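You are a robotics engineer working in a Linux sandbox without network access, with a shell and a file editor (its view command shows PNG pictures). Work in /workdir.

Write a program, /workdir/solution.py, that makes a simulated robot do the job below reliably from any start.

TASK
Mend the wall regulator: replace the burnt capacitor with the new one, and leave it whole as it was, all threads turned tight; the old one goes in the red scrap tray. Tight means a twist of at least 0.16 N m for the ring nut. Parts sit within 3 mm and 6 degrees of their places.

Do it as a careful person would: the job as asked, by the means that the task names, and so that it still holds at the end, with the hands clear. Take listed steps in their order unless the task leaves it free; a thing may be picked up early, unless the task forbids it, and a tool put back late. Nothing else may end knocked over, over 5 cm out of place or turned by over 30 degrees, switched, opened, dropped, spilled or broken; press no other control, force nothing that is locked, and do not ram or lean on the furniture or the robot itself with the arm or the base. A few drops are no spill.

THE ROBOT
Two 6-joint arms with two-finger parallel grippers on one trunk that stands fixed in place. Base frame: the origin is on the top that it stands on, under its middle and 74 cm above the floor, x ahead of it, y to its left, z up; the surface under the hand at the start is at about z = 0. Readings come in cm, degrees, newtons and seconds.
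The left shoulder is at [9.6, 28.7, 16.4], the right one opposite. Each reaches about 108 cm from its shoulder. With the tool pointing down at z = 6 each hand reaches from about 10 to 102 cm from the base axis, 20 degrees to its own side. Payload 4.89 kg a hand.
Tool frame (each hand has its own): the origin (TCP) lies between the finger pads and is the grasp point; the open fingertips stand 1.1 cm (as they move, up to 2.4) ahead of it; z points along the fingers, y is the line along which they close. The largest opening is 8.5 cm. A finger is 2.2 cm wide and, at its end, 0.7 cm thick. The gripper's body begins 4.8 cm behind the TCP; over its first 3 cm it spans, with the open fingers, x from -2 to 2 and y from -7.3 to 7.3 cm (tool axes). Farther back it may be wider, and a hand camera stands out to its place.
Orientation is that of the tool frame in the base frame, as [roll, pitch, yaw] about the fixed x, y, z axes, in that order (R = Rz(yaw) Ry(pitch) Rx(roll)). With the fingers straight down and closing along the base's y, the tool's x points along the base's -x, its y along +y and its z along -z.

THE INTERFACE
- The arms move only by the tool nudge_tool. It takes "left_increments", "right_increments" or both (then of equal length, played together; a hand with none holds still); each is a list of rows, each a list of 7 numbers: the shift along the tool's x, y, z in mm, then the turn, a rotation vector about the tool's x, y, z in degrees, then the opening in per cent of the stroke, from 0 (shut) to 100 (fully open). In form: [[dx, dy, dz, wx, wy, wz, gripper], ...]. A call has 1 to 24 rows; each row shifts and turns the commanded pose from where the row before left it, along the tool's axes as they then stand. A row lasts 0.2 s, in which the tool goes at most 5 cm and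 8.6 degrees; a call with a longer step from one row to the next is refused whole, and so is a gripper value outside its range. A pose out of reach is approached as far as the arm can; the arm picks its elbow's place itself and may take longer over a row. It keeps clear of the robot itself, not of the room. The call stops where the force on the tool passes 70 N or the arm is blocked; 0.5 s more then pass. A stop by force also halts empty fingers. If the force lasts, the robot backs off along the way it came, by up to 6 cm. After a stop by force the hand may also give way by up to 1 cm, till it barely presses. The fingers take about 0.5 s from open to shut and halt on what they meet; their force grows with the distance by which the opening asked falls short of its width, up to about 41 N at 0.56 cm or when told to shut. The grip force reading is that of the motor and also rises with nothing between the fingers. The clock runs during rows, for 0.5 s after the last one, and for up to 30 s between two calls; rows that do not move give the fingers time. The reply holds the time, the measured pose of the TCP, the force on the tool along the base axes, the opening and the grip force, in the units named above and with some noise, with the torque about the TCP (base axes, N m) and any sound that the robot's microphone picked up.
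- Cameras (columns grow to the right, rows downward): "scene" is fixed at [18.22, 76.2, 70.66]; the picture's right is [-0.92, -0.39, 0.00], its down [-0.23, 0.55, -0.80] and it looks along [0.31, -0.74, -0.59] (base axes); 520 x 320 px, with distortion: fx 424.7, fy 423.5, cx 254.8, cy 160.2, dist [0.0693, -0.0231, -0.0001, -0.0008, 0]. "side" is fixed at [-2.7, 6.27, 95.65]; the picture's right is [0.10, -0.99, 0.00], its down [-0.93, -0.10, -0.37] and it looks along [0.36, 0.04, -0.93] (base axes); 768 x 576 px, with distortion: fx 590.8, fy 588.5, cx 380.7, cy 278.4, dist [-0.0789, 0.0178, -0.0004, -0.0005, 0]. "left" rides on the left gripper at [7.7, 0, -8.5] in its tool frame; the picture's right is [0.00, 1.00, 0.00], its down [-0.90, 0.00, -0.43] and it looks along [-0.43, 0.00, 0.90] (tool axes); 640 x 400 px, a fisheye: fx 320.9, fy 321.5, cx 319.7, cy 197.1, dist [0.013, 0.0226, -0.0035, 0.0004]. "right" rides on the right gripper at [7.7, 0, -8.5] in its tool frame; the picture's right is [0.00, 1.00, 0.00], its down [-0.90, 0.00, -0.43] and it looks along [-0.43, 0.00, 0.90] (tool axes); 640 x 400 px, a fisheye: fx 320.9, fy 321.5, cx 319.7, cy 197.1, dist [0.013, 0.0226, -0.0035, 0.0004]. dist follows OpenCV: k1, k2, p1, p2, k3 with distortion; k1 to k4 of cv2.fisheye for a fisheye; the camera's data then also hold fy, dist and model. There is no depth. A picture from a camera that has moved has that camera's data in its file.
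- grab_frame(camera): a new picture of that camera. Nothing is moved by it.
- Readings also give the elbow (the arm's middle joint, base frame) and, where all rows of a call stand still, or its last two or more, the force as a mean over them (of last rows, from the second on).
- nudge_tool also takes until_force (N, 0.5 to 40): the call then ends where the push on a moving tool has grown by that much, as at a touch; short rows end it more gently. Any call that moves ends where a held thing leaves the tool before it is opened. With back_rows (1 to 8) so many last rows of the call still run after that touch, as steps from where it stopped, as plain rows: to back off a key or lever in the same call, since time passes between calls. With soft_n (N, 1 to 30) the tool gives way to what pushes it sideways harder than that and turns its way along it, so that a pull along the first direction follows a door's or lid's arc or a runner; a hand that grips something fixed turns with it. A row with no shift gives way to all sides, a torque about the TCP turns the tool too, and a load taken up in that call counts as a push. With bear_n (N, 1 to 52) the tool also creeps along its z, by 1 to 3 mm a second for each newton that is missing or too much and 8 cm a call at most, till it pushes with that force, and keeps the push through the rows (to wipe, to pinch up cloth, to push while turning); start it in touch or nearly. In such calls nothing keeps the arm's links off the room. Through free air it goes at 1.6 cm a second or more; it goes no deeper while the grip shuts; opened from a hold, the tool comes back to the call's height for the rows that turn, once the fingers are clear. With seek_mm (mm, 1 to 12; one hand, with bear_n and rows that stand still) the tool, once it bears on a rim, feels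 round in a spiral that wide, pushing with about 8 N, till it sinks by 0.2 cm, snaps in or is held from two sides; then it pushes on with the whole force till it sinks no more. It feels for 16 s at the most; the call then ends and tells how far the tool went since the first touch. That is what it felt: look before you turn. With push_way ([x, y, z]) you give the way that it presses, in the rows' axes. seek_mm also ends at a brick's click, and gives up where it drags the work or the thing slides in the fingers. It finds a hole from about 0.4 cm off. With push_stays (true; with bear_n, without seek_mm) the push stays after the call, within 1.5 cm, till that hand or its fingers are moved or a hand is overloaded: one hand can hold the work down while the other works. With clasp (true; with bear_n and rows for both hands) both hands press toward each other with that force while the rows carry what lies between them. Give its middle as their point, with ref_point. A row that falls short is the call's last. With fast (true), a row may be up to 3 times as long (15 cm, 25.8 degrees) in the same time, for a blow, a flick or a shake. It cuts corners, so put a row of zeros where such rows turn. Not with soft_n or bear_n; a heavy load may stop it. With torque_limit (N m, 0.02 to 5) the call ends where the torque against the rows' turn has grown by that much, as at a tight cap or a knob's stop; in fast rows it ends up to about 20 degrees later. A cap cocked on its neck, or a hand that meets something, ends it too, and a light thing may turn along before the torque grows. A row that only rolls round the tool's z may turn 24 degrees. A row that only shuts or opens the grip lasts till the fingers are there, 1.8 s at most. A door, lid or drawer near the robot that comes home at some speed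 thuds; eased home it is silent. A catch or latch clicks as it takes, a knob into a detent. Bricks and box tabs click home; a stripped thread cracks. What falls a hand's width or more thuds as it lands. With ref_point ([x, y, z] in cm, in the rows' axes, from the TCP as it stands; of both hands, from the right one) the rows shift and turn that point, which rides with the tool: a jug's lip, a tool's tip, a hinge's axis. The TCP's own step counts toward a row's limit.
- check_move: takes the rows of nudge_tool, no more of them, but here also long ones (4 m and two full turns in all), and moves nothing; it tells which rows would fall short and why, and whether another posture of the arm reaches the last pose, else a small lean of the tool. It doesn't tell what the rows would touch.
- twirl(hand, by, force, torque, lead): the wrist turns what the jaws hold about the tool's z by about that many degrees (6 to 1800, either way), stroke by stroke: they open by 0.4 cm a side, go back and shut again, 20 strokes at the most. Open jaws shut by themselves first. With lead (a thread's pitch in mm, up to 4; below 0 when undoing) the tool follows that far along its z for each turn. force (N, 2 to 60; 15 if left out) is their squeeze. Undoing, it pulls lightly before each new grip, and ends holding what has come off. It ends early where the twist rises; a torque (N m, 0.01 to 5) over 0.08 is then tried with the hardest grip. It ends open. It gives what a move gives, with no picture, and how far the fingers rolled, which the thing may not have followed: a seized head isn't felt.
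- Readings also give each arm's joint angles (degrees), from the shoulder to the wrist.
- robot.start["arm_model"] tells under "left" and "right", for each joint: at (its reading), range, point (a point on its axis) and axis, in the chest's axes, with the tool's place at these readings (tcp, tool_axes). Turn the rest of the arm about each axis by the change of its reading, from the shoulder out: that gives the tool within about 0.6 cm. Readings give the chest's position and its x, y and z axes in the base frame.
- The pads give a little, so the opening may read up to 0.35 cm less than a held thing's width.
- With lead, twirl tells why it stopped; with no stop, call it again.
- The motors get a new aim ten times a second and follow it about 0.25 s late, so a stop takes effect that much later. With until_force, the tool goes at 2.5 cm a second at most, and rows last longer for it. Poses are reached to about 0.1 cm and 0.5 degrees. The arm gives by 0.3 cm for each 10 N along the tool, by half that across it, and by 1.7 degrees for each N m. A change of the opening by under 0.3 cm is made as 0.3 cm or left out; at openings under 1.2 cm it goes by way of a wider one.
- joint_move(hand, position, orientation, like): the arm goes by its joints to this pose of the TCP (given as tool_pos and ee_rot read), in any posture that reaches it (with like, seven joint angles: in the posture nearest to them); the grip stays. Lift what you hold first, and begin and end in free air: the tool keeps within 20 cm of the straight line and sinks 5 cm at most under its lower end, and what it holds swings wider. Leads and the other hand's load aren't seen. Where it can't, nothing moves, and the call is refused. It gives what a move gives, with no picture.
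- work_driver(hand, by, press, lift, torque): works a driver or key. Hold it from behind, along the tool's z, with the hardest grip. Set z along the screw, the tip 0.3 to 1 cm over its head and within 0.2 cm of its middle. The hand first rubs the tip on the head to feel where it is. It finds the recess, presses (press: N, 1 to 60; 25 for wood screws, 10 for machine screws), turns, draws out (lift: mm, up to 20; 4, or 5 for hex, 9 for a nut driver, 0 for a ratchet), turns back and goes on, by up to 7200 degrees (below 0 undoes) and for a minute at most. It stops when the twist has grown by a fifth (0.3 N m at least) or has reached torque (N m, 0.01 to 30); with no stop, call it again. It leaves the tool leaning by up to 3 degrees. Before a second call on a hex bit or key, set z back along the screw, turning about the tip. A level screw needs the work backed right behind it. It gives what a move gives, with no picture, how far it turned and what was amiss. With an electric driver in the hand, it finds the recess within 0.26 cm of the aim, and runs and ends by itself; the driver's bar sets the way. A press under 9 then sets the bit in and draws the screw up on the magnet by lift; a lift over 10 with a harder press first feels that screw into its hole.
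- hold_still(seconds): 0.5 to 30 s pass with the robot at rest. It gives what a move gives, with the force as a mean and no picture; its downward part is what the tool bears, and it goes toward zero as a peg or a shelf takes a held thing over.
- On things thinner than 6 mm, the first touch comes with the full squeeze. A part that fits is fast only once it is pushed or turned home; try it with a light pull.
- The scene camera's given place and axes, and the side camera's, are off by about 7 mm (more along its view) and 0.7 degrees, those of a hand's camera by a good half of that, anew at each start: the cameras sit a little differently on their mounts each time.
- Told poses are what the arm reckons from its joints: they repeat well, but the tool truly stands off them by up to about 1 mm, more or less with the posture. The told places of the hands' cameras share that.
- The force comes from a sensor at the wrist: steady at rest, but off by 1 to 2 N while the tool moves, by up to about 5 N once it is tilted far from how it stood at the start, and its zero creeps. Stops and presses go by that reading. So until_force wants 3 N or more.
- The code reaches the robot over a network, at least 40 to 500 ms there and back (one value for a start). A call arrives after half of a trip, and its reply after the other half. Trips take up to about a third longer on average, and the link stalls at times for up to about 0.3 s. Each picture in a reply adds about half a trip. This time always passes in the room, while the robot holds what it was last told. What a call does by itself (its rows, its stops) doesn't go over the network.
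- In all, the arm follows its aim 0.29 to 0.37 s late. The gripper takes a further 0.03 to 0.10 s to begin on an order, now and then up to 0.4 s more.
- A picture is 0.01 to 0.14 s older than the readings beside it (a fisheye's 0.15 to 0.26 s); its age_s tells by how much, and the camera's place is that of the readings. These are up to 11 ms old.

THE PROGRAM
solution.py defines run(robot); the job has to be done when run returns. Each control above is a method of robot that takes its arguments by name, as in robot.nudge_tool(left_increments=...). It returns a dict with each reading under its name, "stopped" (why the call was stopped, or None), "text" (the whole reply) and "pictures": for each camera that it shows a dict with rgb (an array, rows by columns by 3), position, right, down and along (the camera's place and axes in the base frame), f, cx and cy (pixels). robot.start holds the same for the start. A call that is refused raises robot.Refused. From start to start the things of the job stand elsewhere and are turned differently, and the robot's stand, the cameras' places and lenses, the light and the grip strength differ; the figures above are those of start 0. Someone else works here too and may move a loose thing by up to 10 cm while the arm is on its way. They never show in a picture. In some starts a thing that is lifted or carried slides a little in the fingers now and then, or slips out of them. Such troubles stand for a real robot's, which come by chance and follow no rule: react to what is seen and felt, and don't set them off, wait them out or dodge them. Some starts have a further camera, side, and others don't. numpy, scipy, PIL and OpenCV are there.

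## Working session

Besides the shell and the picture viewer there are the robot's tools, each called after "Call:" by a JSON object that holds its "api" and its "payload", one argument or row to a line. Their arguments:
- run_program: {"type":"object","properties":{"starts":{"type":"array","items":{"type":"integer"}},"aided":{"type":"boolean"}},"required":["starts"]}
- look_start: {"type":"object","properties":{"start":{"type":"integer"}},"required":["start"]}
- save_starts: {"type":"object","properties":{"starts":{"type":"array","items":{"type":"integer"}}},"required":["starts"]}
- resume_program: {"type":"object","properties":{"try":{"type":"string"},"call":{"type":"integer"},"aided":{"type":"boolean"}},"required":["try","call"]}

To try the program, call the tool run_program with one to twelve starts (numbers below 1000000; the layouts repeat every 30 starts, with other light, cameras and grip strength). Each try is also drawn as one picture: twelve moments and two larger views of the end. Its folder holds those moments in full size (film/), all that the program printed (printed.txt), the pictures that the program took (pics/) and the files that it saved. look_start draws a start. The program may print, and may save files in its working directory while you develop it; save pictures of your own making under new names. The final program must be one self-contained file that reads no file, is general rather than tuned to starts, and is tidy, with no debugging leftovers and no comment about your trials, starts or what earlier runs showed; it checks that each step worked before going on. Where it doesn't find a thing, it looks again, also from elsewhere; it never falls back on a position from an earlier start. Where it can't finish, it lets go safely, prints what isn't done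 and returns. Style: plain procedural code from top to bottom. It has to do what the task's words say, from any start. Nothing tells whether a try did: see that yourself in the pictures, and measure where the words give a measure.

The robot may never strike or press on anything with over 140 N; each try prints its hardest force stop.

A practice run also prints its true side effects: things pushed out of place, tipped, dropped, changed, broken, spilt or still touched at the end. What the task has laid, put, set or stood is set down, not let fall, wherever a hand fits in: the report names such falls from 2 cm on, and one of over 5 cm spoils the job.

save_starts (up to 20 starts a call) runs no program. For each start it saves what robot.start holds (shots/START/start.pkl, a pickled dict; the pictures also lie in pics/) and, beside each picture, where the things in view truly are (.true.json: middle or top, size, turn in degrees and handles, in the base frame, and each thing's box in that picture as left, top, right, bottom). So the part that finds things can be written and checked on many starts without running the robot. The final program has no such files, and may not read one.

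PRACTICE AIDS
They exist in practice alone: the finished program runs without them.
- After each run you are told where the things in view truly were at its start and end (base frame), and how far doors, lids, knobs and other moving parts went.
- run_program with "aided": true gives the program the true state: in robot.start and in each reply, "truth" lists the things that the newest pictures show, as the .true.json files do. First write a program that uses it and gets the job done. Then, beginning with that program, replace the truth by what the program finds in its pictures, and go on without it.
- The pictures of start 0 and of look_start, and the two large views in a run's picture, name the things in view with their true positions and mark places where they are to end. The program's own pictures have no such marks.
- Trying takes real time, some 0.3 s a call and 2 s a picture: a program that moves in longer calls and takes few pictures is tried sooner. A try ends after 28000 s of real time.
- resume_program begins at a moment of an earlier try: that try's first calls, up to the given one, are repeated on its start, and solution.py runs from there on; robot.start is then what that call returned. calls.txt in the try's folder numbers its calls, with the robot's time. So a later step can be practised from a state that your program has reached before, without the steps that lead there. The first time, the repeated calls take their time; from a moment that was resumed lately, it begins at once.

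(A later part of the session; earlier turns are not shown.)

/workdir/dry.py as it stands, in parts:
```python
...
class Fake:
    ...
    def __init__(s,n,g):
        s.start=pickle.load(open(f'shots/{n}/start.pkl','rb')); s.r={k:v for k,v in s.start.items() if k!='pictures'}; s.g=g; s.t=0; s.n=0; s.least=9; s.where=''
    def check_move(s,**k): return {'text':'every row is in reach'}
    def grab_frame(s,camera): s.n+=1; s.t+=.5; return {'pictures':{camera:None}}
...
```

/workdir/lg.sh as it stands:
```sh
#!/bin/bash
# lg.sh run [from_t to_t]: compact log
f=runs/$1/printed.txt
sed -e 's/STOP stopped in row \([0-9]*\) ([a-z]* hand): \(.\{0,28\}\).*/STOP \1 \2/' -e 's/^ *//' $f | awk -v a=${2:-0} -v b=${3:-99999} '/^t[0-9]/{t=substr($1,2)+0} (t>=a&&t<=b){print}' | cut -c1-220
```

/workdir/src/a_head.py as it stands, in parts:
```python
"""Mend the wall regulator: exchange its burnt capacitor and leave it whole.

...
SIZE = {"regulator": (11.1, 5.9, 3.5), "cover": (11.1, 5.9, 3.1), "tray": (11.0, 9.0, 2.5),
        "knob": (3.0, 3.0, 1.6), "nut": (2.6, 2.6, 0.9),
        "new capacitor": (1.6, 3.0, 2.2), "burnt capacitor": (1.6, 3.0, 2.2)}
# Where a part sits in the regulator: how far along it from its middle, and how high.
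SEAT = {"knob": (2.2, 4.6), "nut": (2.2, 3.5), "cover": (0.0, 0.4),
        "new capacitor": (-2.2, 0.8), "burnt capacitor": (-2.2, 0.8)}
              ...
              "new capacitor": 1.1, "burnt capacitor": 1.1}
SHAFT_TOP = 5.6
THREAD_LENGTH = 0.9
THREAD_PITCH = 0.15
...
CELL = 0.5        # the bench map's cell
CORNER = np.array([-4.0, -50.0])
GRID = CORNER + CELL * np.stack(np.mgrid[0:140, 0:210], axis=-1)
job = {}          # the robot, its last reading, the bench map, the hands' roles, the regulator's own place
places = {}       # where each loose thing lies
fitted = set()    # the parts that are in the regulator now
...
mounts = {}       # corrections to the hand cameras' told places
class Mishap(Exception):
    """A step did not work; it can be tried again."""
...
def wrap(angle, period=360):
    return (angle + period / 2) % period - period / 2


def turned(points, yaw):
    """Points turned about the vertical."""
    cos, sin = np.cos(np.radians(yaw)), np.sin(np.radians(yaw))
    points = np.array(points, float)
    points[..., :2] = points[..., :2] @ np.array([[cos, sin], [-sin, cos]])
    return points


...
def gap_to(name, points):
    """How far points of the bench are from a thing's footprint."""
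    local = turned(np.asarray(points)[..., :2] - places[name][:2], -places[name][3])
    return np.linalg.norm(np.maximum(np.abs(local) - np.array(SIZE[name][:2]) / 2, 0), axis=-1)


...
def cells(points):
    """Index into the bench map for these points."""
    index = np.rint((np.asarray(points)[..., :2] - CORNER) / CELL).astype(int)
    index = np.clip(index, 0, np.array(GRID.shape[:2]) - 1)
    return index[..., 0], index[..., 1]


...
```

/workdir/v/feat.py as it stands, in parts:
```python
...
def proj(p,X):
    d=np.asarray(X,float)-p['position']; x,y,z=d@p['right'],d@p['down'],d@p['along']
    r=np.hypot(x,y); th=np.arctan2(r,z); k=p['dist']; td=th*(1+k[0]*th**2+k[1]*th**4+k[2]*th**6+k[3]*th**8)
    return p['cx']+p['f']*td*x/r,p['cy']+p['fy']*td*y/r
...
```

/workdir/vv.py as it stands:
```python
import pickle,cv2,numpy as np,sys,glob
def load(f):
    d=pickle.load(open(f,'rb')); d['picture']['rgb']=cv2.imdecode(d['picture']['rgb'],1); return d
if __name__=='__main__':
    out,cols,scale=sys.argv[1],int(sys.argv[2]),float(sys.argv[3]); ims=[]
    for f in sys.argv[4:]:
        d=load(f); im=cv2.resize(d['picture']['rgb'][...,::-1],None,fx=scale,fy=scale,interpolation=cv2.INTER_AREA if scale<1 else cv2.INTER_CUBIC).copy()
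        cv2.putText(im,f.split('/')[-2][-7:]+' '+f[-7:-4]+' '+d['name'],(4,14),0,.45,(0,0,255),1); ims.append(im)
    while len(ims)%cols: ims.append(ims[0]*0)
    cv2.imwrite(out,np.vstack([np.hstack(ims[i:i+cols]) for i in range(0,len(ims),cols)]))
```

View /workdir/v/a.png

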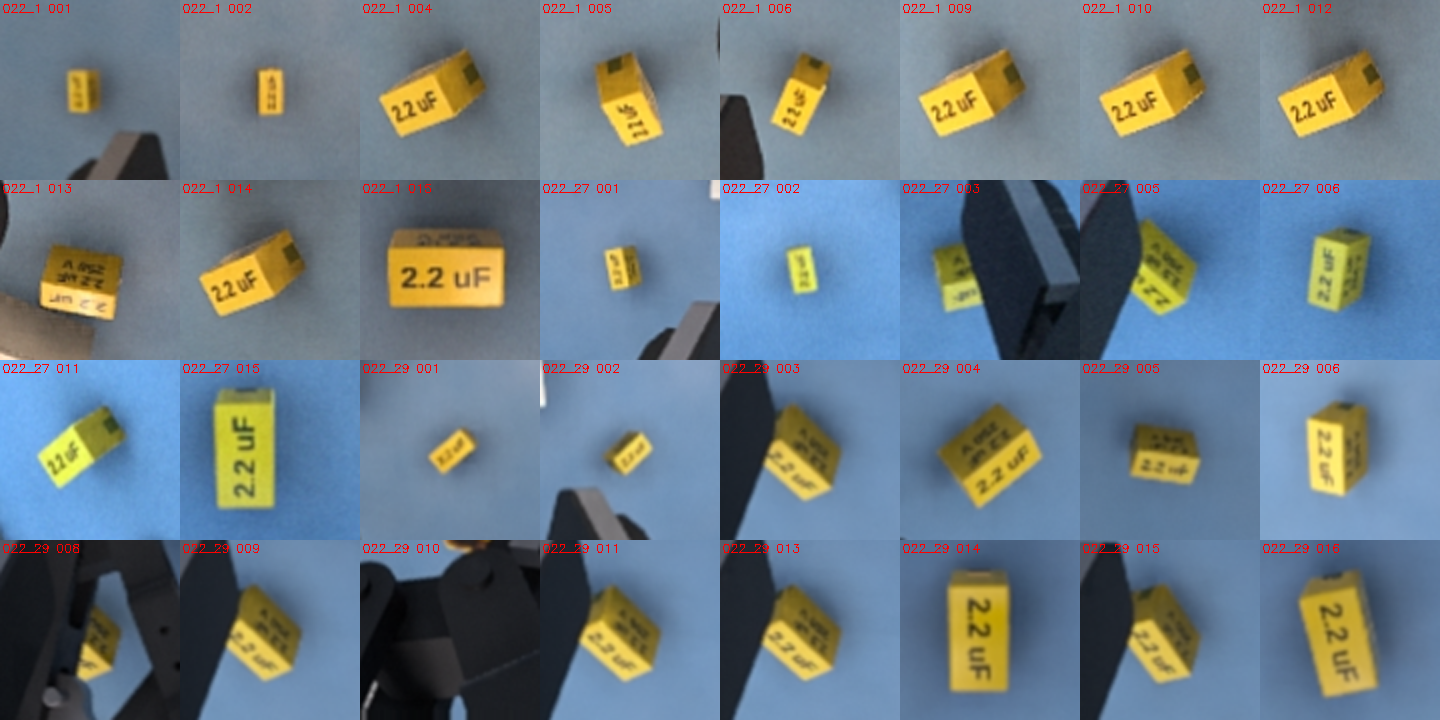

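View /workdir/v/b.png

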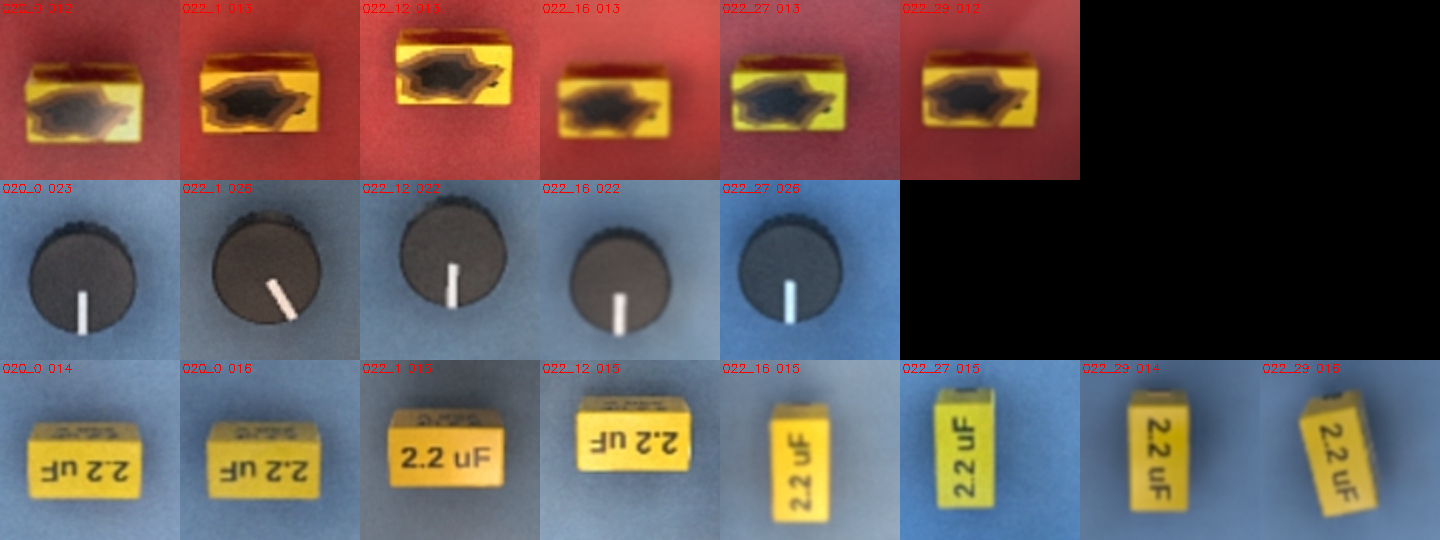

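```bash
cd /workdir && cat > src/b_vision.py <<'EOF'

# ---------------------------------------------------------------- seeing

def ramp(values, low, high):
    return np.clip((values - low) / (high - low), 0, 1)


def read_colours(rgb):
    """For each kind of colour: how much of it a pixel has, and a picture that is high inside its edges."""
    rgb = cv2.GaussianBlur(rgb.astype(np.float32), (0, 0), 0.8) + 4
    pixels = rgb[::4, ::4].reshape(-1, 3)
    pixels = pixels[pixels[:, 2] >= np.percentile(pixels[:, 2], 30)]
    blueness = pixels[:, 2] / pixels[:, 0]
    shades = rgb / np.median(pixels[blueness >= np.percentile(blueness, 40)], axis=0)
    red, green, blue = cv2.split(shades)
    bench = ramp(shades.max(2) / shades.min(2), 1.42, 1.25) * ramp(blue, 0.4, 0.55)
    yellow = ramp(np.minimum(red, green) / blue, 1.45, 1.75) * ramp(red, 0.6, 0.9)
    scarlet = ramp(red / green, 1.9, 2.5)
    pale = ramp(red / blue, 1.15, 1.35) * ramp(red, 0.85, 1.15) * (1 - yellow) * (1 - scarlet)
    return {"bench": (bench, bench),
            "pale": (pale, red),
            "dark": (ramp(blue, 0.72, 0.55) * ramp(red, 1.15, 0.95) * (1 - scarlet), -blue),
            "board": ((1 - bench) * (1 - pale) * (1 - scarlet), -blue),
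            "yellow": (yellow * ramp(red + green, 1.2, 2.6), (red + green) / 2),
            "red": (scarlet, red - green)}


def take_view(hand):
    picture = job["robot"].grab_frame(camera=hand)["pictures"][hand]
    return {"hand": hand, "picture": picture, **read_colours(picture["rgb"])}


def camera_of(view):
    """The place and the axes of the camera that took a view, with the correction of its mount."""
    picture, mount = view["picture"], mounts.get(view["hand"], np.zeros(6))
    axes = np.column_stack([picture["right"], picture["down"], picture["along"]])
    return picture["position"] + axes @ mount[:3], axes @ Rotation.from_rotvec(mount[3:], degrees=True).as_matrix()


def pixels_of(view, points):
    picture = view["picture"]
    position, axes = camera_of(view)
    local = (points - position) @ axes
    radius = np.hypot(local[..., :1], local[..., 1:2]) + 1e-9
    angle = np.arctan2(radius, local[..., 2:])
    bent = angle * np.polyval([*picture["dist"][::-1], 1], np.minimum(angle, 1.3) ** 2)
    return local[..., :2] * bent / radius * [picture["f"], picture["fy"]] + [picture["cx"], picture["cy"]]


def pixels_on(view, place, points, scale=1.0):
    """Where points show that are given in the axes of a thing at this place."""
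    return pixels_of(view, place[:3] + turned(np.multiply(points, [scale, scale, 1]), place[3]))


def sample(image, pixels, outside=np.nan):
    return ndimage.map_coordinates(image, [pixels[..., 1], pixels[..., 0]], order=1, cval=outside)


def plan_of(view, colour, points, height):
    """How much of a colour shows over these points of the bench, at a height."""
    points = np.concatenate([points, np.full((*points.shape[:-1], 1), height)], axis=-1)
    return sample(view[colour][0], pixels_of(view, points), 0.0)


def share_of(view, colour, place, points):
    return sample(view[colour][0], pixels_on(view, place, points), 0.0).mean()


def rim_of(size):
    """Points round a footprint, and the outward direction at each. A square size stands for a disc."""
    if size[0] == size[1]:
        outward = np.array([turned([1, 0, 0], angle) for angle in range(0, 360, 8)])
        return outward * size[0] / 2, outward
    points, outward = [], []
    for yaw in range(0, 360, 90):
        depth, length = size[:2] if yaw % 180 == 0 else size[1::-1]
        shares = np.linspace(-0.42, 0.42, int(6 + 2 * length))
        points += [turned([depth / 2, share * length, 0], yaw) for share in shares]
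        outward += [turned([1, 0, 0], yaw)] * len(shares)
    return np.array(points), np.array(outward)


def trace_edges(view, colour, size, place, scale, reach):
    """Look for a thing's outline within reach of where it should be.

    Returns the outline's points on the thing, the pixels where their edges are, and the edges' normals."""
    rim, outward = rim_of(size)
    towards_camera = turned(camera_of(view)[0] - place[:3], -place[3])
    side_shows = np.sum(outward * (towards_camera - rim), axis=1) > 0
    rim[:, 2] = size[2] if colour in LIT_FROM_ABOVE else np.where(side_shows, 0, size[2])
    pixels = pixels_on(view, place, rim, scale)
    tangents = pixels_on(view, place, rim + 0.01 * turned(outward, 90), scale) - pixels
    per_cm = 100 * np.median(np.linalg.norm(tangents, axis=1))
    normals = tangents[:, ::-1] * [-1, 1] / np.linalg.norm(tangents, axis=1, keepdims=True)
    steps = np.linspace(-1, 1, 41) * max(2.5, reach * per_cm)
    probes = pixels[:, None] + steps[:, None] * normals[:, None]
    fall = np.nan_to_num(sample(view[colour][1], probes - normals[:, None])
                         - sample(view[colour][1], probes + normals[:, None]))
    best = np.argmax(fall * np.exp(-(steps / steps[-1]) ** 2), axis=1)
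    steepest = fall[np.arange(len(best)), best]
    peak = np.maximum(fall - 0.7 * steepest[:, None], 0) * (np.abs(steps - steps[best, None]) < 2.5)
    sharp = steepest > 0.06
    offsets = peak[sharp] @ steps / peak[sharp].sum(axis=1)
    return rim[sharp], pixels[sharp] + offsets[:, None] * normals[sharp], normals[sharp]


def edge_errors(view, edges, place, scale=1.0):
    rim, found, normals = edges
    return np.sum((pixels_on(view, place, rim, scale) - found) * normals, axis=1)


def fit_outline(view, colour, size, place):
    """Fit a thing's outline to a view. Returns its place, its scale and the share of the outline that was seen."""
    def placed(values):
        return np.array([values[0], values[1], place[2], values[2]])

    def errors(values):
        drift = 30 * (values[3] - 1), 0.01 * (values[2] - place[3])
        return [*edge_errors(view, edges, placed(values), values[3]), *drift]

    values = np.array([place[0], place[1], place[3], 1.0])
    for reach in (0.35 + size[0] / 20, 0.3, 0.12):
        edges = trace_edges(view, colour, size, placed(values), values[3], reach)
        if len(edges[0]) < 12:
            return place, 1.0, 0.0
        values = optimize.least_squares(errors, values, loss="cauchy", f_scale=1 + 4 * reach, x_scale=[1, 1, 20, 0.3]).x
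    support = np.sum(np.abs(errors(values)[:-2]) < 1.3) / len(rim_of(size)[0])
    return placed(values), values[3], support


def likely_places(view, colour, size, level, allowed):
    """Rough places (x, y, yaw) where a patch of this colour and size stands out from what lies round it."""
    fine = CORNER + CELL / 2 * np.stack(np.mgrid[0:2 * GRID.shape[0], 0:2 * GRID.shape[1]], axis=-1)
    plan = plan_of(view, colour, fine, level + size[2])
    if colour not in LIT_FROM_ABOVE:
        plan = np.minimum(plan, plan_of(view, colour, fine, level))
    if colour == "yellow":
        plan = ndimage.grey_closing(plan, 5)
    half = int((max(size[:2]) * 0.6 + 1.5) * 2 / CELL)
    offsets = np.stack(np.mgrid[-half:half + 1, -half:half + 1], axis=-1) * CELL / 2
    yaws = [0] if size[0] == size[1] else range(0, 180, 10)
    scores = []
    for yaw in yaws:
        beyond = np.max(np.abs(turned(offsets, -yaw)) - np.array(size[:2]) / 2, axis=-1)
        if size[0] == size[1]:
            beyond = np.linalg.norm(offsets, axis=-1) - size[0] / 2
        inner, outer = beyond < -0.05, (beyond > 0.2) & (beyond < 1.0)
        scores.append(cv2.filter2D(plan, -1, inner / inner.sum() - outer / outer.sum(), borderType=cv2.BORDER_CONSTANT))
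    score = np.max(scores, axis=0) * allowed[cells(fine)]
    peaks = np.argwhere((score > 0.25) & (score == ndimage.maximum_filter(score, int(half / 2) + 3)))
    return [(*fine[i, j], yaws[np.argmax([layer[i, j] for layer in scores])])
            for i, j in sorted(peaks, key=lambda peak: -score[tuple(peak)])[:10]]


def looks_of(name):
    """The colour and the size by which a thing is known."""
    if name == "regulator" and "cover" not in fitted:
        return "board", (*SIZE[name][:2], SEAT["cover"][1])
    return COLOUR[name], SIZE[name]


def floors_for(name):
    """The heights at which a thing may lie, each with a map of where."""
    floors = {0: GRID[..., 0] > 2}
    if max(SIZE[name]) < 4:
        for other in places:
            if other != name:
                floors[0] = floors[0] & (gap_to(other, GRID) > 0)
        for other, height in (("tray", 0.4), ("cover", 3.1), ("regulator", 3.5 if "cover" in fitted else 0.8)):
            if other in places:
                floors[height] = gap_to(other, GRID) == 0
    return floors


def pointer_yaw(view, place):
    """The yaw of the knob at this place, opposite to its white line, or None if no line shows."""
    angles = np.arange(360)
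    spokes = np.array([turned([[radius, 0, SIZE["knob"][2]] for radius in (0.6, 0.8, 1.0, 1.2)], angle) for angle in angles])
    light = sample(view["pale"][1], pixels_on(view, place, spokes), 0.0).mean(axis=1)
    if light.max() < np.median(light) + 0.3:
        return None
    weights = np.maximum(light - (light.max() + np.median(light)) / 2, 0)
    return wrap(place[3] + 180 + np.degrees(np.angle(weights @ np.exp(1j * np.radians(angles)))))


def facing(view, name, place):
    """Settle which way a thing points: by its shaft, its pointer or its print, else as it did before."""
    colour, size = looks_of(name)
    before = places.get(name, place)[3]
    place = np.array([*place[:3], before + wrap(place[3] - before, 180)])
    if name == "nut":
        return before
    if name == "knob":
        return pointer_yaw(view, place)
    if name in ("regulator", "cover"):
        spots = rim_of((0.8, 0.8))[0] + [SEAT["nut"][0], 0, SIZE[name][2]]
        lead = share_of(view, colour, place, turned(spots, 180)) - share_of(view, colour, place, spots)
        return wrap(place[3] + 180 * (lead < -0.3))
    if name == "new capacitor":
        blanks = np.array([[u, v, size[2]] for u, v in PRINT_BLANKS])
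        light = [sample(view[colour][1], pixels_on(view, place, turned(blanks, turn)), 0.0).sum() for turn in (0, 180)]
        return wrap(place[3] + 180 * (light[0] < light[1]))
    return place[3]


def sightings(view, name):
    """Places in a view that look like this thing, each with its merit."""
    colour, size = looks_of(name)
    rim, outward = rim_of(size)
    for level, allowed in floors_for(name).items():
        if name == "nut":
            guesses = likely_places(view, "dark", (NUT_BORE, NUT_BORE, 0), level + size[2], allowed)
        else:
            guesses = likely_places(view, colour, size, level, allowed)
        if name in places and allowed[cells(places[name])]:
            guesses.append(places[name][[0, 1, 3]])
        for x, y, yaw in guesses:
            place, scale, support = fit_outline(view, colour, size, np.array([x, y, level, yaw]))
            on_bench = share_of(view, "bench", place, rim + 1.2 * outward) > 0.3
            if support > 0.6 and abs(scale - 1.01) < 0.1 and (level > 0 or on_bench):
                moved = np.linalg.norm(place[:2] - places.get(name, place)[:2])
                yield support - 2 * abs(scale - 1.01) - moved / 100, place


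def notice(view, name):
    """Look for a thing in a view and note its place. Returns whether it was seen."""
    for _, place in sorted(sightings(view, name), key=lambda sighting: -sighting[0]):
        yaw = facing(view, name, place)
        if yaw is not None:
            places[name] = np.array([*place[:3], yaw])
            return True
    return False


def fit_mount(views):
    """Find the correction of a camera's mount with which its views of the regulator agree."""
    def errors(values):
        mounts[hand] = values[:6]
        place = np.array([values[6], values[7], 0, values[8]])
        return np.concatenate([edge_errors(view, edges, place) for view, edges in traced] + [MOUNT_STIFFNESS * values[:6]])

    hand, size, traced = views[0]["hand"], SIZE["regulator"], []
    for view in views:
        place, scale, support = fit_outline(view, "pale", size, places["regulator"])
        if support > 0.7:
            traced.append((view, trace_edges(view, "pale", size, place, scale, 0.12)))
    if len(traced) < 3:
        raise Mishap("the regulator was not seen from enough sides")
    fit = optimize.least_squares(errors, [0] * 6 + list(places["regulator"][[0, 1, 3]]), loss="soft_l1")
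    mounts[hand] = fit.x[:6]
    if np.median(np.abs(fit.fun)) > 1:
        del mounts[hand]
        raise Mishap("the views of the regulator do not agree")
    places["regulator"] = np.array([fit.x[6], fit.x[7], 0, fit.x[8]])


def map_bench(views):
    """Note where the bench is bare, and keep room over what else stands on it as if that rose steeply."""
    bare = np.max([plan_of(view, "bench", GRID, 0) for view in views], axis=0) > 0.5
    for name in places:
        bare |= gap_to(name, GRID) < 1.5
    blocked = ndimage.grey_opening(ndimage.grey_closing(~bare, 5), 5)
    depth = np.zeros(blocked.shape)
    for i in np.flatnonzero(GRID[:, 0, 0] > 24):
        depth[i] = (depth[i - 1] + CELL) * blocked[i]
    height = np.minimum(2.8 * ndimage.maximum_filter1d(depth, 5, axis=1), 27)
    job["bare"] = ~blocked
    job["tall"] = ndimage.distance_transform_edt(height[..., None] <= np.arange(40), sampling=(CELL, CELL, 1))
EOF
python3 - <<'EOF'
p='/workdir/src/a_head.py'; s=open(p).read()
s=s.replace('''SHAFT_TOP = 5.6
''','''COLOUR = {"regulator": "pale", "cover": "pale", "tray": "red", "knob": "dark", "nut": "pale",
          "new capacitor": "yellow", "burnt capacitor": "yellow"}
LIT_FROM_ABOVE = ("pale", "yellow")     # of things in these colours only the top face is traced
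# Spots on the new capacitor's top that its print leaves blank, while it covers the opposite ones.
PRINT_BLANKS = ((-0.21, 0.4), (-0.21, 0.55), (0.17, 1.03), (-0.1, 0.2), (0.2, 0.2))
MOUNT_STIFFNESS = np.array([3, 3, 3, 6, 6, 6])
NUT_BORE = 1.1
SHAFT_TOP = 5.6
''')
open(p,'w').write(s)
EOF
cat > tv.py <<'EOF'
import sys,time
from vv import *
exec(open('src/a_head.py').read()+open('src/b_vision.py').read())
NAMES={"regulator":"regulator base","cover":"regulator cover","tray":"red scrap tray","knob":"speed knob","nut":"ring nut","new capacitor":"new capacitor","burnt capacitor":"burnt capacitor"}
def tplace(t):
    if 'top' in t: return np.array([*t['top'][:2],0,t['yaw']],float)
    return np.array([*t['centre'][:2],t['foot_top_z'][0],t['yaw']],float)
def mk(f):
    d=load(f); return d,{"hand":d['hand'],"picture":d['picture'],**read_colours(d['picture']['rgb'])}
def state(d):
    fitted.clear(); fitted.update(d['fitted']); places.clear(); places.update(d['places'])
if __name__=='__main__':
  for run in sys.argv[1:]:
    print(run); mounts.clear()
    vs=[mk(f)+(f,) for f in sorted(glob.glob(run+'/view*.pkl'))]
    cal=[x for x in vs if x[0]['name']=='calib']
    if cal:
        state(cal[0][0]); fit_mount([v for d,v,f in cal]); tp=tplace(cal[0][0]['truth']['regulator base'])
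        print(' mount',{k:np.round(m,2).tolist() for k,m in mounts.items()},'err',np.round(places['regulator']-tp,2))
    line=''
    for d,v,f in vs:
        for name in (('regulator','tray','new capacitor') if d['name']=='survey' else ['regulator'] if d['name']=='calib' else [d['name']]):
            if NAMES[name] not in d['truth']: continue
            state(d)
            if d['name']=='survey': places.clear()
            tp=tplace(d['truth'][NAMES[name]]); t0=time.time()
            S=sorted(sightings(v,name),key=lambda s:-s[0]); ok=notice(v,name)
            false=[round(m,2) for m,p in S if np.hypot(*(p-tp)[:2])>1.5]
            e=places[name]-tp if ok else None
            s=fit_outline(v,*looks_of(name),places[name]) if ok else None
            print(f[-7:-4],d['hand'][0],name[:7].ljust(7),(f"{e[0]:5.2f} {e[1]:5.2f} {e[2]:4.1f} {wrap(e[3]):6.1f} s{s[1]:.3f} {s[2]:.2f}" if ok else 'MISSED'),false or '')
EOF
python3 tv.py runs/022_start1 runs/022_start27 | paste - - | column -t -s$'\t'
```

```text
bash: column: command not found
```

```bash
cd /workdir && python3 tv.py runs/022_start1 runs/022_start27 runs/022_start16 | pr -2 -t -w 150
```

```text
runs/022_start1								   010 r regulat -0.11 -0.06  0.0   -0.9 s1.000 1.00
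 mount {'right': [0.18, -0.25, 0.76, -0.49, -0.06, -0.04]} err [-0.04 -0.0 011 r tray	 -0.07 -0.06  0.0   -0.0 s1.000 1.00
001 l regulat -0.08  0.74  0.0 -179.4 s1.021 0.76			   012 r regulat -0.08 -0.06  0.0   -0.5 s0.999 1.00
001 l tray     0.02 -0.21  0.0	 -0.1 s1.020 1.00			   013 r burnt c -0.06 -0.03  0.0   -0.3 s1.006 1.00
001 l new cap  0.02 -0.47  0.0	  0.0 s1.038 1.00			   014 r regulat -0.12 -0.05  0.0   -0.4 s0.999 1.00
002 r regulat  0.05 -0.18  0.0	  0.7 s1.001 0.98			   015 r new cap -0.05 -0.08  0.0    0.2 s0.995 1.00
002 r tray     0.12  0.22  0.0	  0.1 s0.981 0.81			   016 r regulat -0.09 -0.07  0.0   -0.4 s0.997 1.00
002 r new cap  0.08 -0.06  0.0	  0.5 s1.002 1.00			   017 r cover	 -0.06 -0.03  0.0   -0.4 s0.998 1.00
003 r regulat -0.08 -0.07  0.0	  0.3 s0.998 1.00			   018 r regulat -0.05 -0.10  0.0   -0.7 s0.999 1.00
004 r regulat -0.03 -0.02  0.0	  0.2 s1.001 1.00 [np.float64(0.29)]	   019 r regulat -0.07	0.02  0.0   -0.1 s0.998 0.99
005 r regulat -0.05 -0.04  0.0	  0.2 s1.000 1.00			   020 r nut	 -0.06 -0.03  0.0  -22.8 s1.000 1.00 [np.float64(0.45), np.fl
006 r regulat -0.04 -0.03  0.0	  0.5 s1.002 1.00			   021 r regulat -0.07	0.01  0.0   -0.1 s1.001 1.00
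007 r regulat -0.02 -0.06  0.0	  0.3 s1.003 1.00			   022 r regulat  0.00 -0.07  0.0   -0.1 s0.999 0.99
008 r regulat -0.06 -0.05  0.0	  0.2 s0.998 1.00			   023 r nut	 MISSED
009 r regulat -0.07  0.00  0.0	  0.5 s0.998 0.98 [np.float64(0.3)]	   024 r nut	 -0.07 -0.10  0.0    0.0 s1.000 1.00
010 r regulat -0.09 -0.10  0.0	  0.5 s1.000 1.00 [np.float64(0.33)]	   025 r regulat -0.04 -0.05  0.0    0.6 s1.001 1.00
011 r tray    -0.05 -0.04  0.0	 -0.1 s0.999 1.00			   026 r knob	 -0.05 -0.00  0.0   -0.4 s1.000 0.96
012 r regulat -0.05 -0.00  0.0	  0.6 s1.000 1.00			   027 r regulat -0.06 -0.04  0.0    0.4 s1.000 1.00
013 r burnt c -0.13 -0.04  0.0	  0.4 s0.998 0.98 [np.float64(0.82), np.fl 028 r regulat -0.03 -0.09  0.0    0.4 s1.000 1.00
014 r regulat -0.04 -0.04  0.0	  0.5 s0.999 1.00			   runs/022_start16
015 r new cap -0.06 -0.10  0.0	  0.5 s0.993 1.00 [np.float64(0.81)]	    mount {'right': [0.23, -0.12, -0.35, 0.06, 0.26, 0.06]} err [-0.07	0.13
016 r regulat -0.10  0.01  0.0	  0.3 s1.000 1.00			   001 l regulat -0.25	0.01  0.0  179.7 s1.015 1.00
017 r cover   -0.09 -0.08  0.0	  0.4 s1.000 1.00			   001 l tray	 -0.63 -0.30  0.0    0.2 s0.964 1.00
018 r regulat -0.01  0.00  0.0	  0.4 s0.998 1.00 [np.float64(0.34)]	   001 l new cap -0.18	0.00  0.0    0.4 s1.026 1.00
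019 r regulat -0.11 -0.04  0.0	  0.4 s0.999 1.00 [np.float64(0.31)]	   002 r regulat  0.05	0.04  0.0   -0.3 s1.017 1.00
020 r nut     -0.01 -0.07  0.0	-24.2 s1.000 1.00 [np.float64(0.22)]	   002 r tray	 -0.10	0.03  0.0    0.5 s0.984 1.00
021 r regulat -0.11 -0.02  0.0	  0.2 s1.000 1.00 [np.float64(0.33)]	   002 r new cap  0.10	0.11  0.0    0.4 s1.025 1.00
022 r regulat -0.11 -0.11  0.0	  0.1 s0.996 0.98 [np.float64(0.3)]	   003 r regulat -0.06	0.05  0.0   -0.3 s1.000 1.00
023 r regulat -0.11 -0.08  0.0	  0.1 s1.000 1.00 [np.float64(0.29)]	   004 r regulat -0.08	0.12  0.0   -0.3 s0.998 1.00
024 r regulat -0.12 -0.01  0.0	  0.1 s1.000 0.98 [np.float64(0.31)]	   005 r regulat -0.07	0.13  0.0   -0.3 s1.000 1.00
025 r regulat -0.01 -0.10  0.0	  1.1 s1.000 1.00 [np.float64(0.3)]	   006 r regulat -0.08	0.13  0.0   -0.2 s1.003 1.00
026 r knob    -0.07 -0.07  0.0	  0.3 s1.000 0.96			   007 r regulat -0.06	0.15  0.0   -0.2 s1.002 1.00
027 r regulat -0.06 -0.05  0.0	  1.0 s0.999 1.00 [np.float64(0.29)]	   008 r regulat -0.07	0.13  0.0   -0.4 s0.999 1.00
028 r regulat -0.01 -0.08  0.0	  0.9 s1.000 1.00 [np.float64(0.29)]	   009 r regulat -0.10	0.06  0.0   -0.1 s0.997 0.99
runs/022_start27							   010 r regulat -0.08	0.09  0.0   -0.1 s1.001 1.00
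 mount {'right': [0.71, 0.02, -0.07, -0.15, -0.29, -0.09]} err [-0.06 -0.0 011 r tray	 -0.02	0.11  0.0    0.3 s1.000 1.00
001 l regulat -0.30 -0.31  0.0	  0.0 s1.013 1.00			   012 r regulat -0.10	0.10  0.0    0.0 s0.998 1.00
001 l tray    -0.60 -0.65  0.0	  0.0 s0.988 1.00			   013 r burnt c -0.02	0.13  0.0   -0.0 s1.013 0.98
001 l new cap -0.17 -0.55  0.0	  0.7 s1.015 1.00			   014 r regulat -0.09	0.09  0.0    0.1 s0.996 1.00
002 r regulat -0.04 -0.10  0.0	  0.2 s1.003 1.00			   015 r new cap -0.03	0.13  0.0    0.3 s0.995 1.00 [np.float64(0.31)]
002 r tray    -0.25 -0.12  0.0	  0.0 s0.986 0.88			   016 r regulat -0.04	0.06  0.0    0.1 s0.998 1.00
002 r new cap  0.05 -0.13  0.0	  0.5 s1.012 1.00			   017 r cover	 -0.05	0.07  0.0   -0.1 s1.001 1.00
003 r regulat -0.11 -0.06  0.0	  0.0 s1.001 1.00			   018 r regulat  0.01	0.13  0.0    0.0 s0.998 1.00
004 r regulat -0.07 -0.05  0.0	 -0.2 s0.999 1.00			   019 r regulat -0.09	0.13  0.0   -0.1 s0.999 0.99
005 r regulat -0.07 -0.07  0.0	 -0.1 s0.999 1.00			   020 r nut	 -0.02	0.12  0.0  -24.1 s1.000 1.00
006 r regulat -0.07 -0.02  0.0	  0.1 s1.002 1.00 [np.float64(0.26)]	   021 r regulat  0.02	0.12  0.0    0.6 s1.000 1.00
007 r regulat -0.04 -0.05  0.0	 -0.1 s1.001 1.00			   022 r knob	 -0.00	0.12  0.0   -1.4 s1.000 0.96
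008 r regulat -0.07 -0.05  0.0	 -0.1 s1.001 1.00			   023 r regulat -0.01	0.16  0.0    0.4 s0.999 1.00
009 r regulat -0.10 -0.04  0.0	  0.1 s1.000 0.99			   024 r regulat  0.02	0.11  0.0    0.5 s1.000 1.00
```

```bash
cd /workdir && python3 - <<'EOF'
from tv import *
for n in (19,20,21,22,23,24):
    d=load(f'runs/022_start27/view{n:03d}.pkl'); t=d['truth'].get('ring nut'); print(n,d['name'],t and tplace(t), d['places'].get('nut'))
d,v=mk('runs/022_start1/view013.pkl'); state(d); print(places)
print([(round(m,2),p.round(1)) for m,p in sightings(v,'burnt capacitor')])
EOF
python3 vv.py v/a.png 2 1 runs/022_start27/view023.pkl runs/022_start27/view024.pkl
```

```text
19 regulator [ 33.6   1.    0.  -82. ] [ 33.5   1.    0.  255.2]
20 nut [ 33.6   1.    0.  -82. ] [ 33.5   1.    0.  255.2]
21 regulator [ 28.8  -5.9   0.  -88. ] [ 33.6   1.    0.  -82. ]
22 regulator [ 28.8  -5.9   0.  -88. ] [ 33.6   1.    0.  -82. ]
23 nut [ 28.8  -5.9   0.  -88. ] [ 33.6   1.    0.  -82. ]
24 nut [ 28.8  -5.9   0.  -88. ] [ 28.8  -5.9   0.  -88. ]
{'tray': array([ 35.3,  13.1,   0. , 103. ]), 'new capacitor': array([32.5, -3.2,  0. , 91. ]), 'regulator': array([  17.,   -2.,    0., -105.]), 'knob': array([ 20. , -14. ,   0. , 299.9]), 'nut': array([ 12.5, -12.5,   0. , 254.8]), 'cover': array([ 29.        , -12.5       ,   0.        , 255.09930187]), 'burnt capacitor': array([ 35.3,  13.1,   0.4, 103. ])}
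[(np.float64(0.78), array([32.2, -4.1,  0. , 91.3])), (np.float64(0.91), array([ 35.1,  13.1,   0.4, 103.3])), (np.float64(0.91), array([ 35.1,  13.1,   0.4, 103.3])), (np.float64(0.16), array([ 15.5,  -5.9,   0.8, 129.6])), (np.float64(0.3), array([ 15.2,  -5.4,   0.8, 141.2]))]
```

View /workdir/v/a.png

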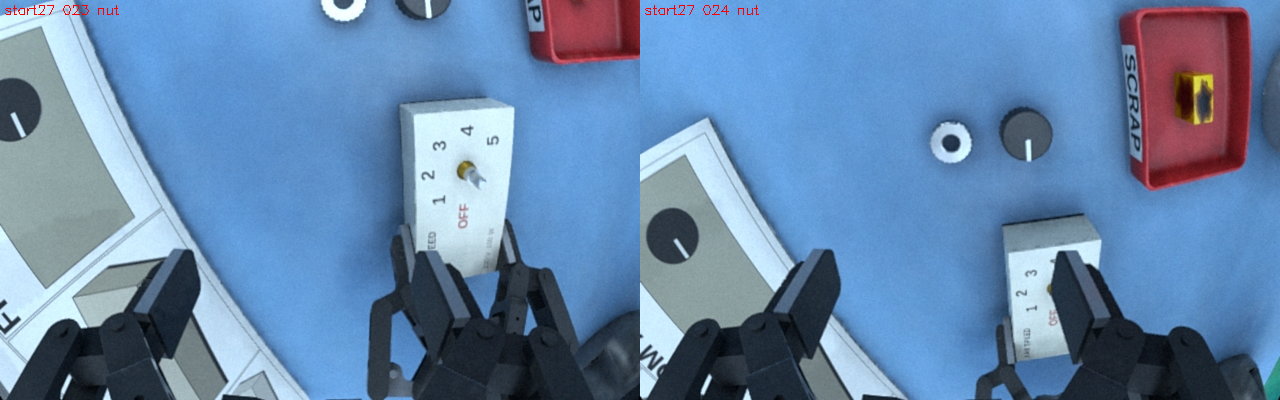

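```bash
cd /workdir && for r in 022_start1 022_start16 022_start27 022_start12; do echo $r; ./lg.sh $r | grep -n "tighten_nut" | grep -v "regrip\|glide\|feel_down\|set_jaws" | tail -22 | awk '{printf "%s %s %s | ", $1,substr($3,1,5),$8; for(i=1;i<=NF;i++) if($i=="Tz") printf "Tz %s w %s %s\n",$(i+1),$(i+3),($(i+5)=="STOP"?"STOP":"")}' | pr -3 -t -w 160; done
```

```text
022_start1
226:t574 tight 316.5, | Tz 0.01 w 2.61		     251:t626 tight 336.6, | Tz 0.09 w 2.55		  258:t637 tight 322.9, | Tz 0.18 w 2.52
227:t576 tight 314.8, | Tz 0.08 w 2.61		     252:t628 tight 334.6, | Tz 0.13 w 2.52		  259:t639 tight 320.9, | Tz 0.09 w 2.52
228:t578 tight 312.6, | Tz 0.04 w 2.61		     253:t629 tight 332.4, | Tz 0.12 w 2.52		  260:t641 tight 318.9, | Tz 0.21 w 2.52
229:t579 tight 310.6, | Tz 0.16 w 2.61		     254:t631 tight 330.5, | Tz 0.03 w 2.52		  261:t642 tight 316.7, | Tz 0.15 w 2.52
230:t581 tight 308.6, | Tz 0.16 w 2.55		     255:t633 tight 328.6, | Tz 0.16 w 2.52		  262:t644 tight 314.9, | Tz 0.15 w 2.52
231:t582 tight 306.6, | Tz 0.0 w 2.55		     256:t634 tight 326.6, | Tz 0.09 w 2.52		  263:t645 tight 312.8, | Tz 0.28 w 2.52
232:t584 tight 304.5, | Tz 0.04 w 2.55		     257:t636 tight 324.8, | Tz 0.09 w 2.52		  264:t647 tight 310.9, | Tz 0.31 w 2.52
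250:t625 wind< 338.0, | Tz -0.11 w 2.55 STOP
022_start16
162:t393 wind< 171.2, | Tz 0.04 w 2.56		     176:t436 wind< 171.1, | Tz 0.03 w 2.52		  188:t476 tight 196.0, | Tz 0.21 w 2.52
164:t399 wind< 171.1, | Tz 0.03 w 2.6		     178:t442 wind< 171.2, | Tz 0.02 w 2.6		  189:t478 tight 194.3, | Tz 0.19 w 2.52
166:t405 wind< 170.8, | Tz 0.03 w 2.52		     180:t448 wind< 170.9, | Tz 0.0 w 2.56		  190:t479 tight 192.4, | Tz 0.11 w 2.52
168:t411 wind< 170.9, | Tz 0.02 w 2.6		     182:t454 wind< 171.1, | Tz 0.02 w 2.56		  191:t480 tight 190.2, | Tz 0.15 w 2.52
170:t417 wind< 170.9, | Tz 0.03 w 2.56		     184:t460 wind< 170.7, | Tz 0.02 w 2.6		  192:t482 tight 188.2, | Tz 0.26 w 2.52
172:t424 wind< 171.4, | Tz 0.02 w 2.56		     186:t473 wind< 199.1, | Tz -0.17 w 2.52 STOP	  193:t484 tight 186.3, | Tz 0.39 w 2.52
174:t430 wind< 170.6, | Tz 0.02 w 2.6		     187:t474 tight 197.9, | Tz -0.02 w 2.52
022_start27
184:t464 wind< 172.2, | Tz 0.04 w 2.56		     196:t502 wind< 172.1, | Tz 0.01 w 2.52		  206:t534 wind< 172.3, | Tz 0.02 w 2.52
186:t470 wind< 171.8, | Tz 0.02 w 2.52		     198:t509 wind< 171.9, | Tz 0.02 w 2.59		  208:t547 wind< 200.3, | Tz -0.16 w 2.59 STOP
188:t477 wind< 172.0, | Tz 0.02 w 2.59		     200:t515 wind< 171.8, | Tz 0.04 w 2.52		  209:t548 tight 199.0, | Tz 0.22 w 2.59
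190:t483 wind< 171.9, | Tz 0.04 w 2.52		     202:t521 wind< 172.3, | Tz 0.02 w 2.56		  210:t550 tight 197.1, | Tz 0.04 w 2.59
192:t490 wind< 172.1, | Tz 0.02 w 2.56		     204:t527 wind< 171.8, | Tz 0.02 w 2.56		  211:t551 tight 195.4, | Tz 0.31 w 2.59
194:t496 wind< 172.0, | Tz 0.03 w 2.56
022_start12
165:t399 wind< 185.5, | Tz 0.04 w 2.56		     181:t448 wind< 186.1, | Tz 0.03 w 2.59		  191:t478 tight 205.9, | Tz 0.08 w 2.56
167:t405 wind< 186.3, | Tz 0.03 w 2.59		     183:t454 wind< 186.1, | Tz 0.06 w 2.56		  192:t479 tight 203.9, | Tz 0.07 w 2.56
169:t411 wind< 186.0, | Tz 0.05 w 2.53		     185:t460 wind< 185.7, | Tz 0.02 w 2.56		  193:t481 tight 202.0, | Tz 0.15 w 2.53
171:t417 wind< 185.9, | Tz 0.03 w 2.59		     187:t472 wind< 213.0, | Tz -0.16 w 2.59 STOP	  194:t482 tight 199.7, | Tz 0.24 w 2.53
173:t424 wind< 186.2, | Tz 0.03 w 2.56		     188:t474 tight 211.6, | Tz 0.05 w 2.59		  195:t484 tight 197.9, | Tz 0.13 w 2.53
175:t430 wind< 185.9, | Tz 0.01 w 2.56		     189:t475 tight 209.8, | Tz 0.21 w 2.56		  196:t485 tight 195.8, | Tz 0.22 w 2.53
177:t436 wind< 186.0, | Tz 0.04 w 2.59		     190:t477 tight 207.8, | Tz 0.19 w 2.56		  197:t486 tight 194.1, | Tz 0.34 w 2.53
179:t442 wind< 186.0, | Tz 0.05 w 2.53
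```

```bash
cd /workdir && grep -l twirl runs/*/solution.py | head -20; grep -h -i "twirl\|fingers rolled\|twist" runs/*/printed.txt | cut -c1-330 | head -40; grep -h twirl runs/*/calls.txt | cut -c1-200 | head -20
```

```text
runs/007_start27/solution.py
runs/008_start29/solution.py
runs/009_start29/solution.py
runs/010_start29/solution.py
runs/015_start29/solution.py
   >> ['fingers rolled: -65.0', 'strokes: 3', 'stopped: the grip shut on nothing']
   >> ['fingers rolled: -65.0', 'strokes: 3', 'stopped: the grip shut on nothing']
   >> ['fingers rolled: 0.0', 'strokes: 0', 'stopped: the jaws are shut, and hold nothing']
   >> ['fingers rolled: 0.0', 'strokes: 0', 'stopped: the jaws are shut, and hold nothing']
   >> ['fingers rolled: 0.0', 'strokes: 0', 'stopped: the jaws are shut, and hold nothing']
   >> ['fingers rolled: 0.0', 'strokes: 0', 'stopped: the jaws are shut, and hold nothing']
   >> ['fingers rolled: 0.0', 'strokes: 0', 'stopped: the jaws are shut, and hold nothing']
   >> ['fingers rolled: 0.0', 'strokes: 0', 'stopped: the jaws are shut, and hold nothing']
   >> ['fingers rolled: -360.0', 'strokes: 4']
   >> ['fingers rolled: -360.0', 'strokes: 4']
   >> ['fingers rolled: -360.0', 'strokes: 4']
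   >> ['fingers rolled: -360.0', 'strokes: 4']
   >> ['fingers rolled: -360.0', 'strokes: 4']
   >> ['fingers rolled: -360.0', 'strokes: 4']
   >> ['fingers rolled: -360.0', 'strokes: 4']
   >> ['fingers rolled: -360.0', 'strokes: 4']
   >> ['fingers rolled: -180.0', 'strokes: 3']
   >> ['fingers rolled: -180.0', 'strokes: 3']
   >> ['fingers rolled: -180.0', 'strokes: 3']
   >> ['fingers rolled: -180.0', 'strokes: 3']
   >> ['fingers rolled: -820.0', 'strokes: 6', 'stopped: it has come off its thread and is still held']
   >> ['fingers rolled: 720.0', 'strokes: 5']
   >> ['fingers rolled: 720.0', 'strokes: 5']
   >> ['fingers rolled: 902.0', 'strokes: 8']
   >> ['fingers rolled: 902.0', 'strokes: 8']
 t 779.6 right [27.92, -4.16, 6.25] [179.8, 1.6, -150.4] F [0.0, 0.3, 0.1] T [-0.03, -0.02, -0.02] w 5.83 0.0 stop the twist at the wrist rose to the torque asked for
   >> ['fingers rolled: 495.0', 'strokes: 5', 'stopped: the twist at the wrist rose to the torque asked for']
    t 779.6 left [27.26, 1.68, 2.61] [179.9, 38.3, 96.6] F [-2.2, -2.6, -4.0] T [0.1, -0.24, 0.21] w 5.89 46.8 stop the twist at the wrist rose to the torque asked for
   >> ['fingers rolled: 495.0', 'strokes: 5', 'stopped: the twist at the wrist rose to the torque asked for']
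tighten the ring nut: the nut takes a twist of only 0.17 N m
tighten the ring nut: the nut takes a twist of only 0.06 N m
57 99.1 s twirl
60 102.3 s twirl
63 105.5 s twirl
66 108.8 s twirl
38 97.2 s twirl
41 133.8 s twirl
44 170.5 s twirl
47 207.3 s twirl
38 97.2 s twirl
41 133.8 s twirl
44 170.5 s twirl
47 207.3 s twirl
51 231.4 s twirl
53 254.1 s twirl
55 276.6 s twirl
57 298.7 s twirl
38 97.2 s twirl
41 133.8 s twirl
44 170.5 s twirl
47 207.3 s twirl
```

```bash
cd /workdir && awk '$2>455 && $2<490' runs/022_start16/calls.txt; ./lg.sh 022_start16 455 490 | cut -c1-170; cat src/x_probe.py | head -20
```

```text
209 457.9 s nudge_tool
210 460.2 s nudge_tool
211 464.1 s nudge_tool
212 469.8 s nudge_tool
213 473.1 s nudge_tool
214 474.5 s nudge_tool
215 476.1 s nudge_tool
216 477.5 s nudge_tool
217 479.0 s nudge_tool
218 480.5 s nudge_tool
219 482.1 s nudge_tool
220 483.6 s nudge_tool
221 484.9 s nudge_tool
222 486.4 s nudge_tool
223 487.7 s nudge_tool
224 489.4 s nudge_tool
t458 r regrip_nut<tighten_nut<run n10 [28.39, 12.4, 6.26, 338.7, 0.1] F [0.6, 0.0, -0.6] Tz 0.0 w 2.6 40.0  
t460 r wind<tighten_nut<run n7 [28.39, 12.39, 6.19, 170.7, 0.1] F [0.6, -0.8, -0.2] Tz 0.02 w 2.6 40.0  
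t464 r regrip_nut<tighten_nut<run n11 [28.38, 12.41, 6.18, 339.0, 0.2] F [0.9, -0.3, 0.2] Tz 0.01 w 2.52 40.2  
t473 r wind<tighten_nut<run n42 [28.41, 12.42, 6.15, 199.1, 0.1] F [0.5, -0.6, -0.3] Tz -0.17 w 2.52 39.8 STOP 13 the torque grew by the amoun
t474 r tighten_nut<run<run n3 [28.38, 12.42, 6.14, 197.9, 0.1] F [-0.2, 0.0, -0.1] Tz -0.02 w 2.52 39.9  
t476 r tighten_nut<run<run n3 [28.38, 12.42, 6.14, 196.0, 0.2] F [0.2, 0.1, -0.5] Tz 0.21 w 2.52 39.3  
t478 r tighten_nut<run<run n3 [28.38, 12.42, 6.14, 194.3, 0.2] F [-0.3, -0.3, 0.2] Tz 0.19 w 2.52 39.9  
t479 r tighten_nut<run<run n3 [28.37, 12.42, 6.14, 192.4, 0.2] F [-0.3, -0.1, 0.6] Tz 0.11 w 2.52 39.5  
t480 r tighten_nut<run<run n3 [28.36, 12.42, 6.13, 190.2, 0.2] F [0.2, 0.0, 0.5] Tz 0.15 w 2.52 39.7  
t482 r tighten_nut<run<run n3 [28.35, 12.42, 6.13, 188.2, 0.3] F [-0.1, -1.0, 0.4] Tz 0.26 w 2.52 39.9  
t484 r tighten_nut<run<run n3 [28.34, 12.42, 6.13, 186.3, 0.3] F [0.9, -0.7, 0.1] Tz 0.39 w 2.52 39.8  
t485 r set_jaws<let_go<tighten_nut n1 [28.35, 12.42, 6.13, 185.7, 0.3] F [0.7, -0.2, 0.0] Tz -0.01 w 3.52 0.0  
t486 r glide<let_go<tighten_nut n3 [28.35, 12.43, 10.52, 186.2, 0.3] F [0.4, -0.2, -0.3] Tz -0.02 w 3.52 0.0  
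t488 l set_jaws<let_go<tighten_nut n1 [29.95, 18.02, 2.69, 74.58, 38.0] F [0.0, 0.6, -0.7] Tz 0.02 w 7.48 0.0  
t489 l glide<let_go<tighten_nut n4 [29.92, 18.04, 10.5, 74.18, 37.9] F [0.3, 0.6, -1.3] Tz -0.03 w 7.48 0.0  
done: tighten the ring nut

import pickle,re
def run(robot):
    job.update(robot=robot, reading=robot.start, steadying=None, worker="right")
    job.update({"nut raised": 0.0, "bare": np.ones(GRID.shape[:2], bool), "tall": np.full((*GRID.shape[:2], 1), 99.0)})
    jaws.update(left=STROKE, right=STROKE)
    for hand in sorted(SIDE, key=lambda hand: abs(pose_of(hand)[1])):
        glide(hand, [at_height(pose_of(hand), REST[hand][2]), REST[hand]],settle=3)
    out=[]
    hand='left'
    for tilt in (38,20,0,-20,-35):
      for z in (2.7,10.5):
        for azim in (-55,):
          for rel in range(15,360,15):
            d=turned([1,0],azim)
            def P(span):
                p=np.array([0,0,z,azim+30+rel,tilt],float)
                p[:2]=np.array([6,42])+d*span+24.2*tool_axes(p)[:2,2]
                return unwound(hand,p)
            poses=subdivide([pose_of(hand),at_height(P(38),30)],100,90)+[P(38)]
```

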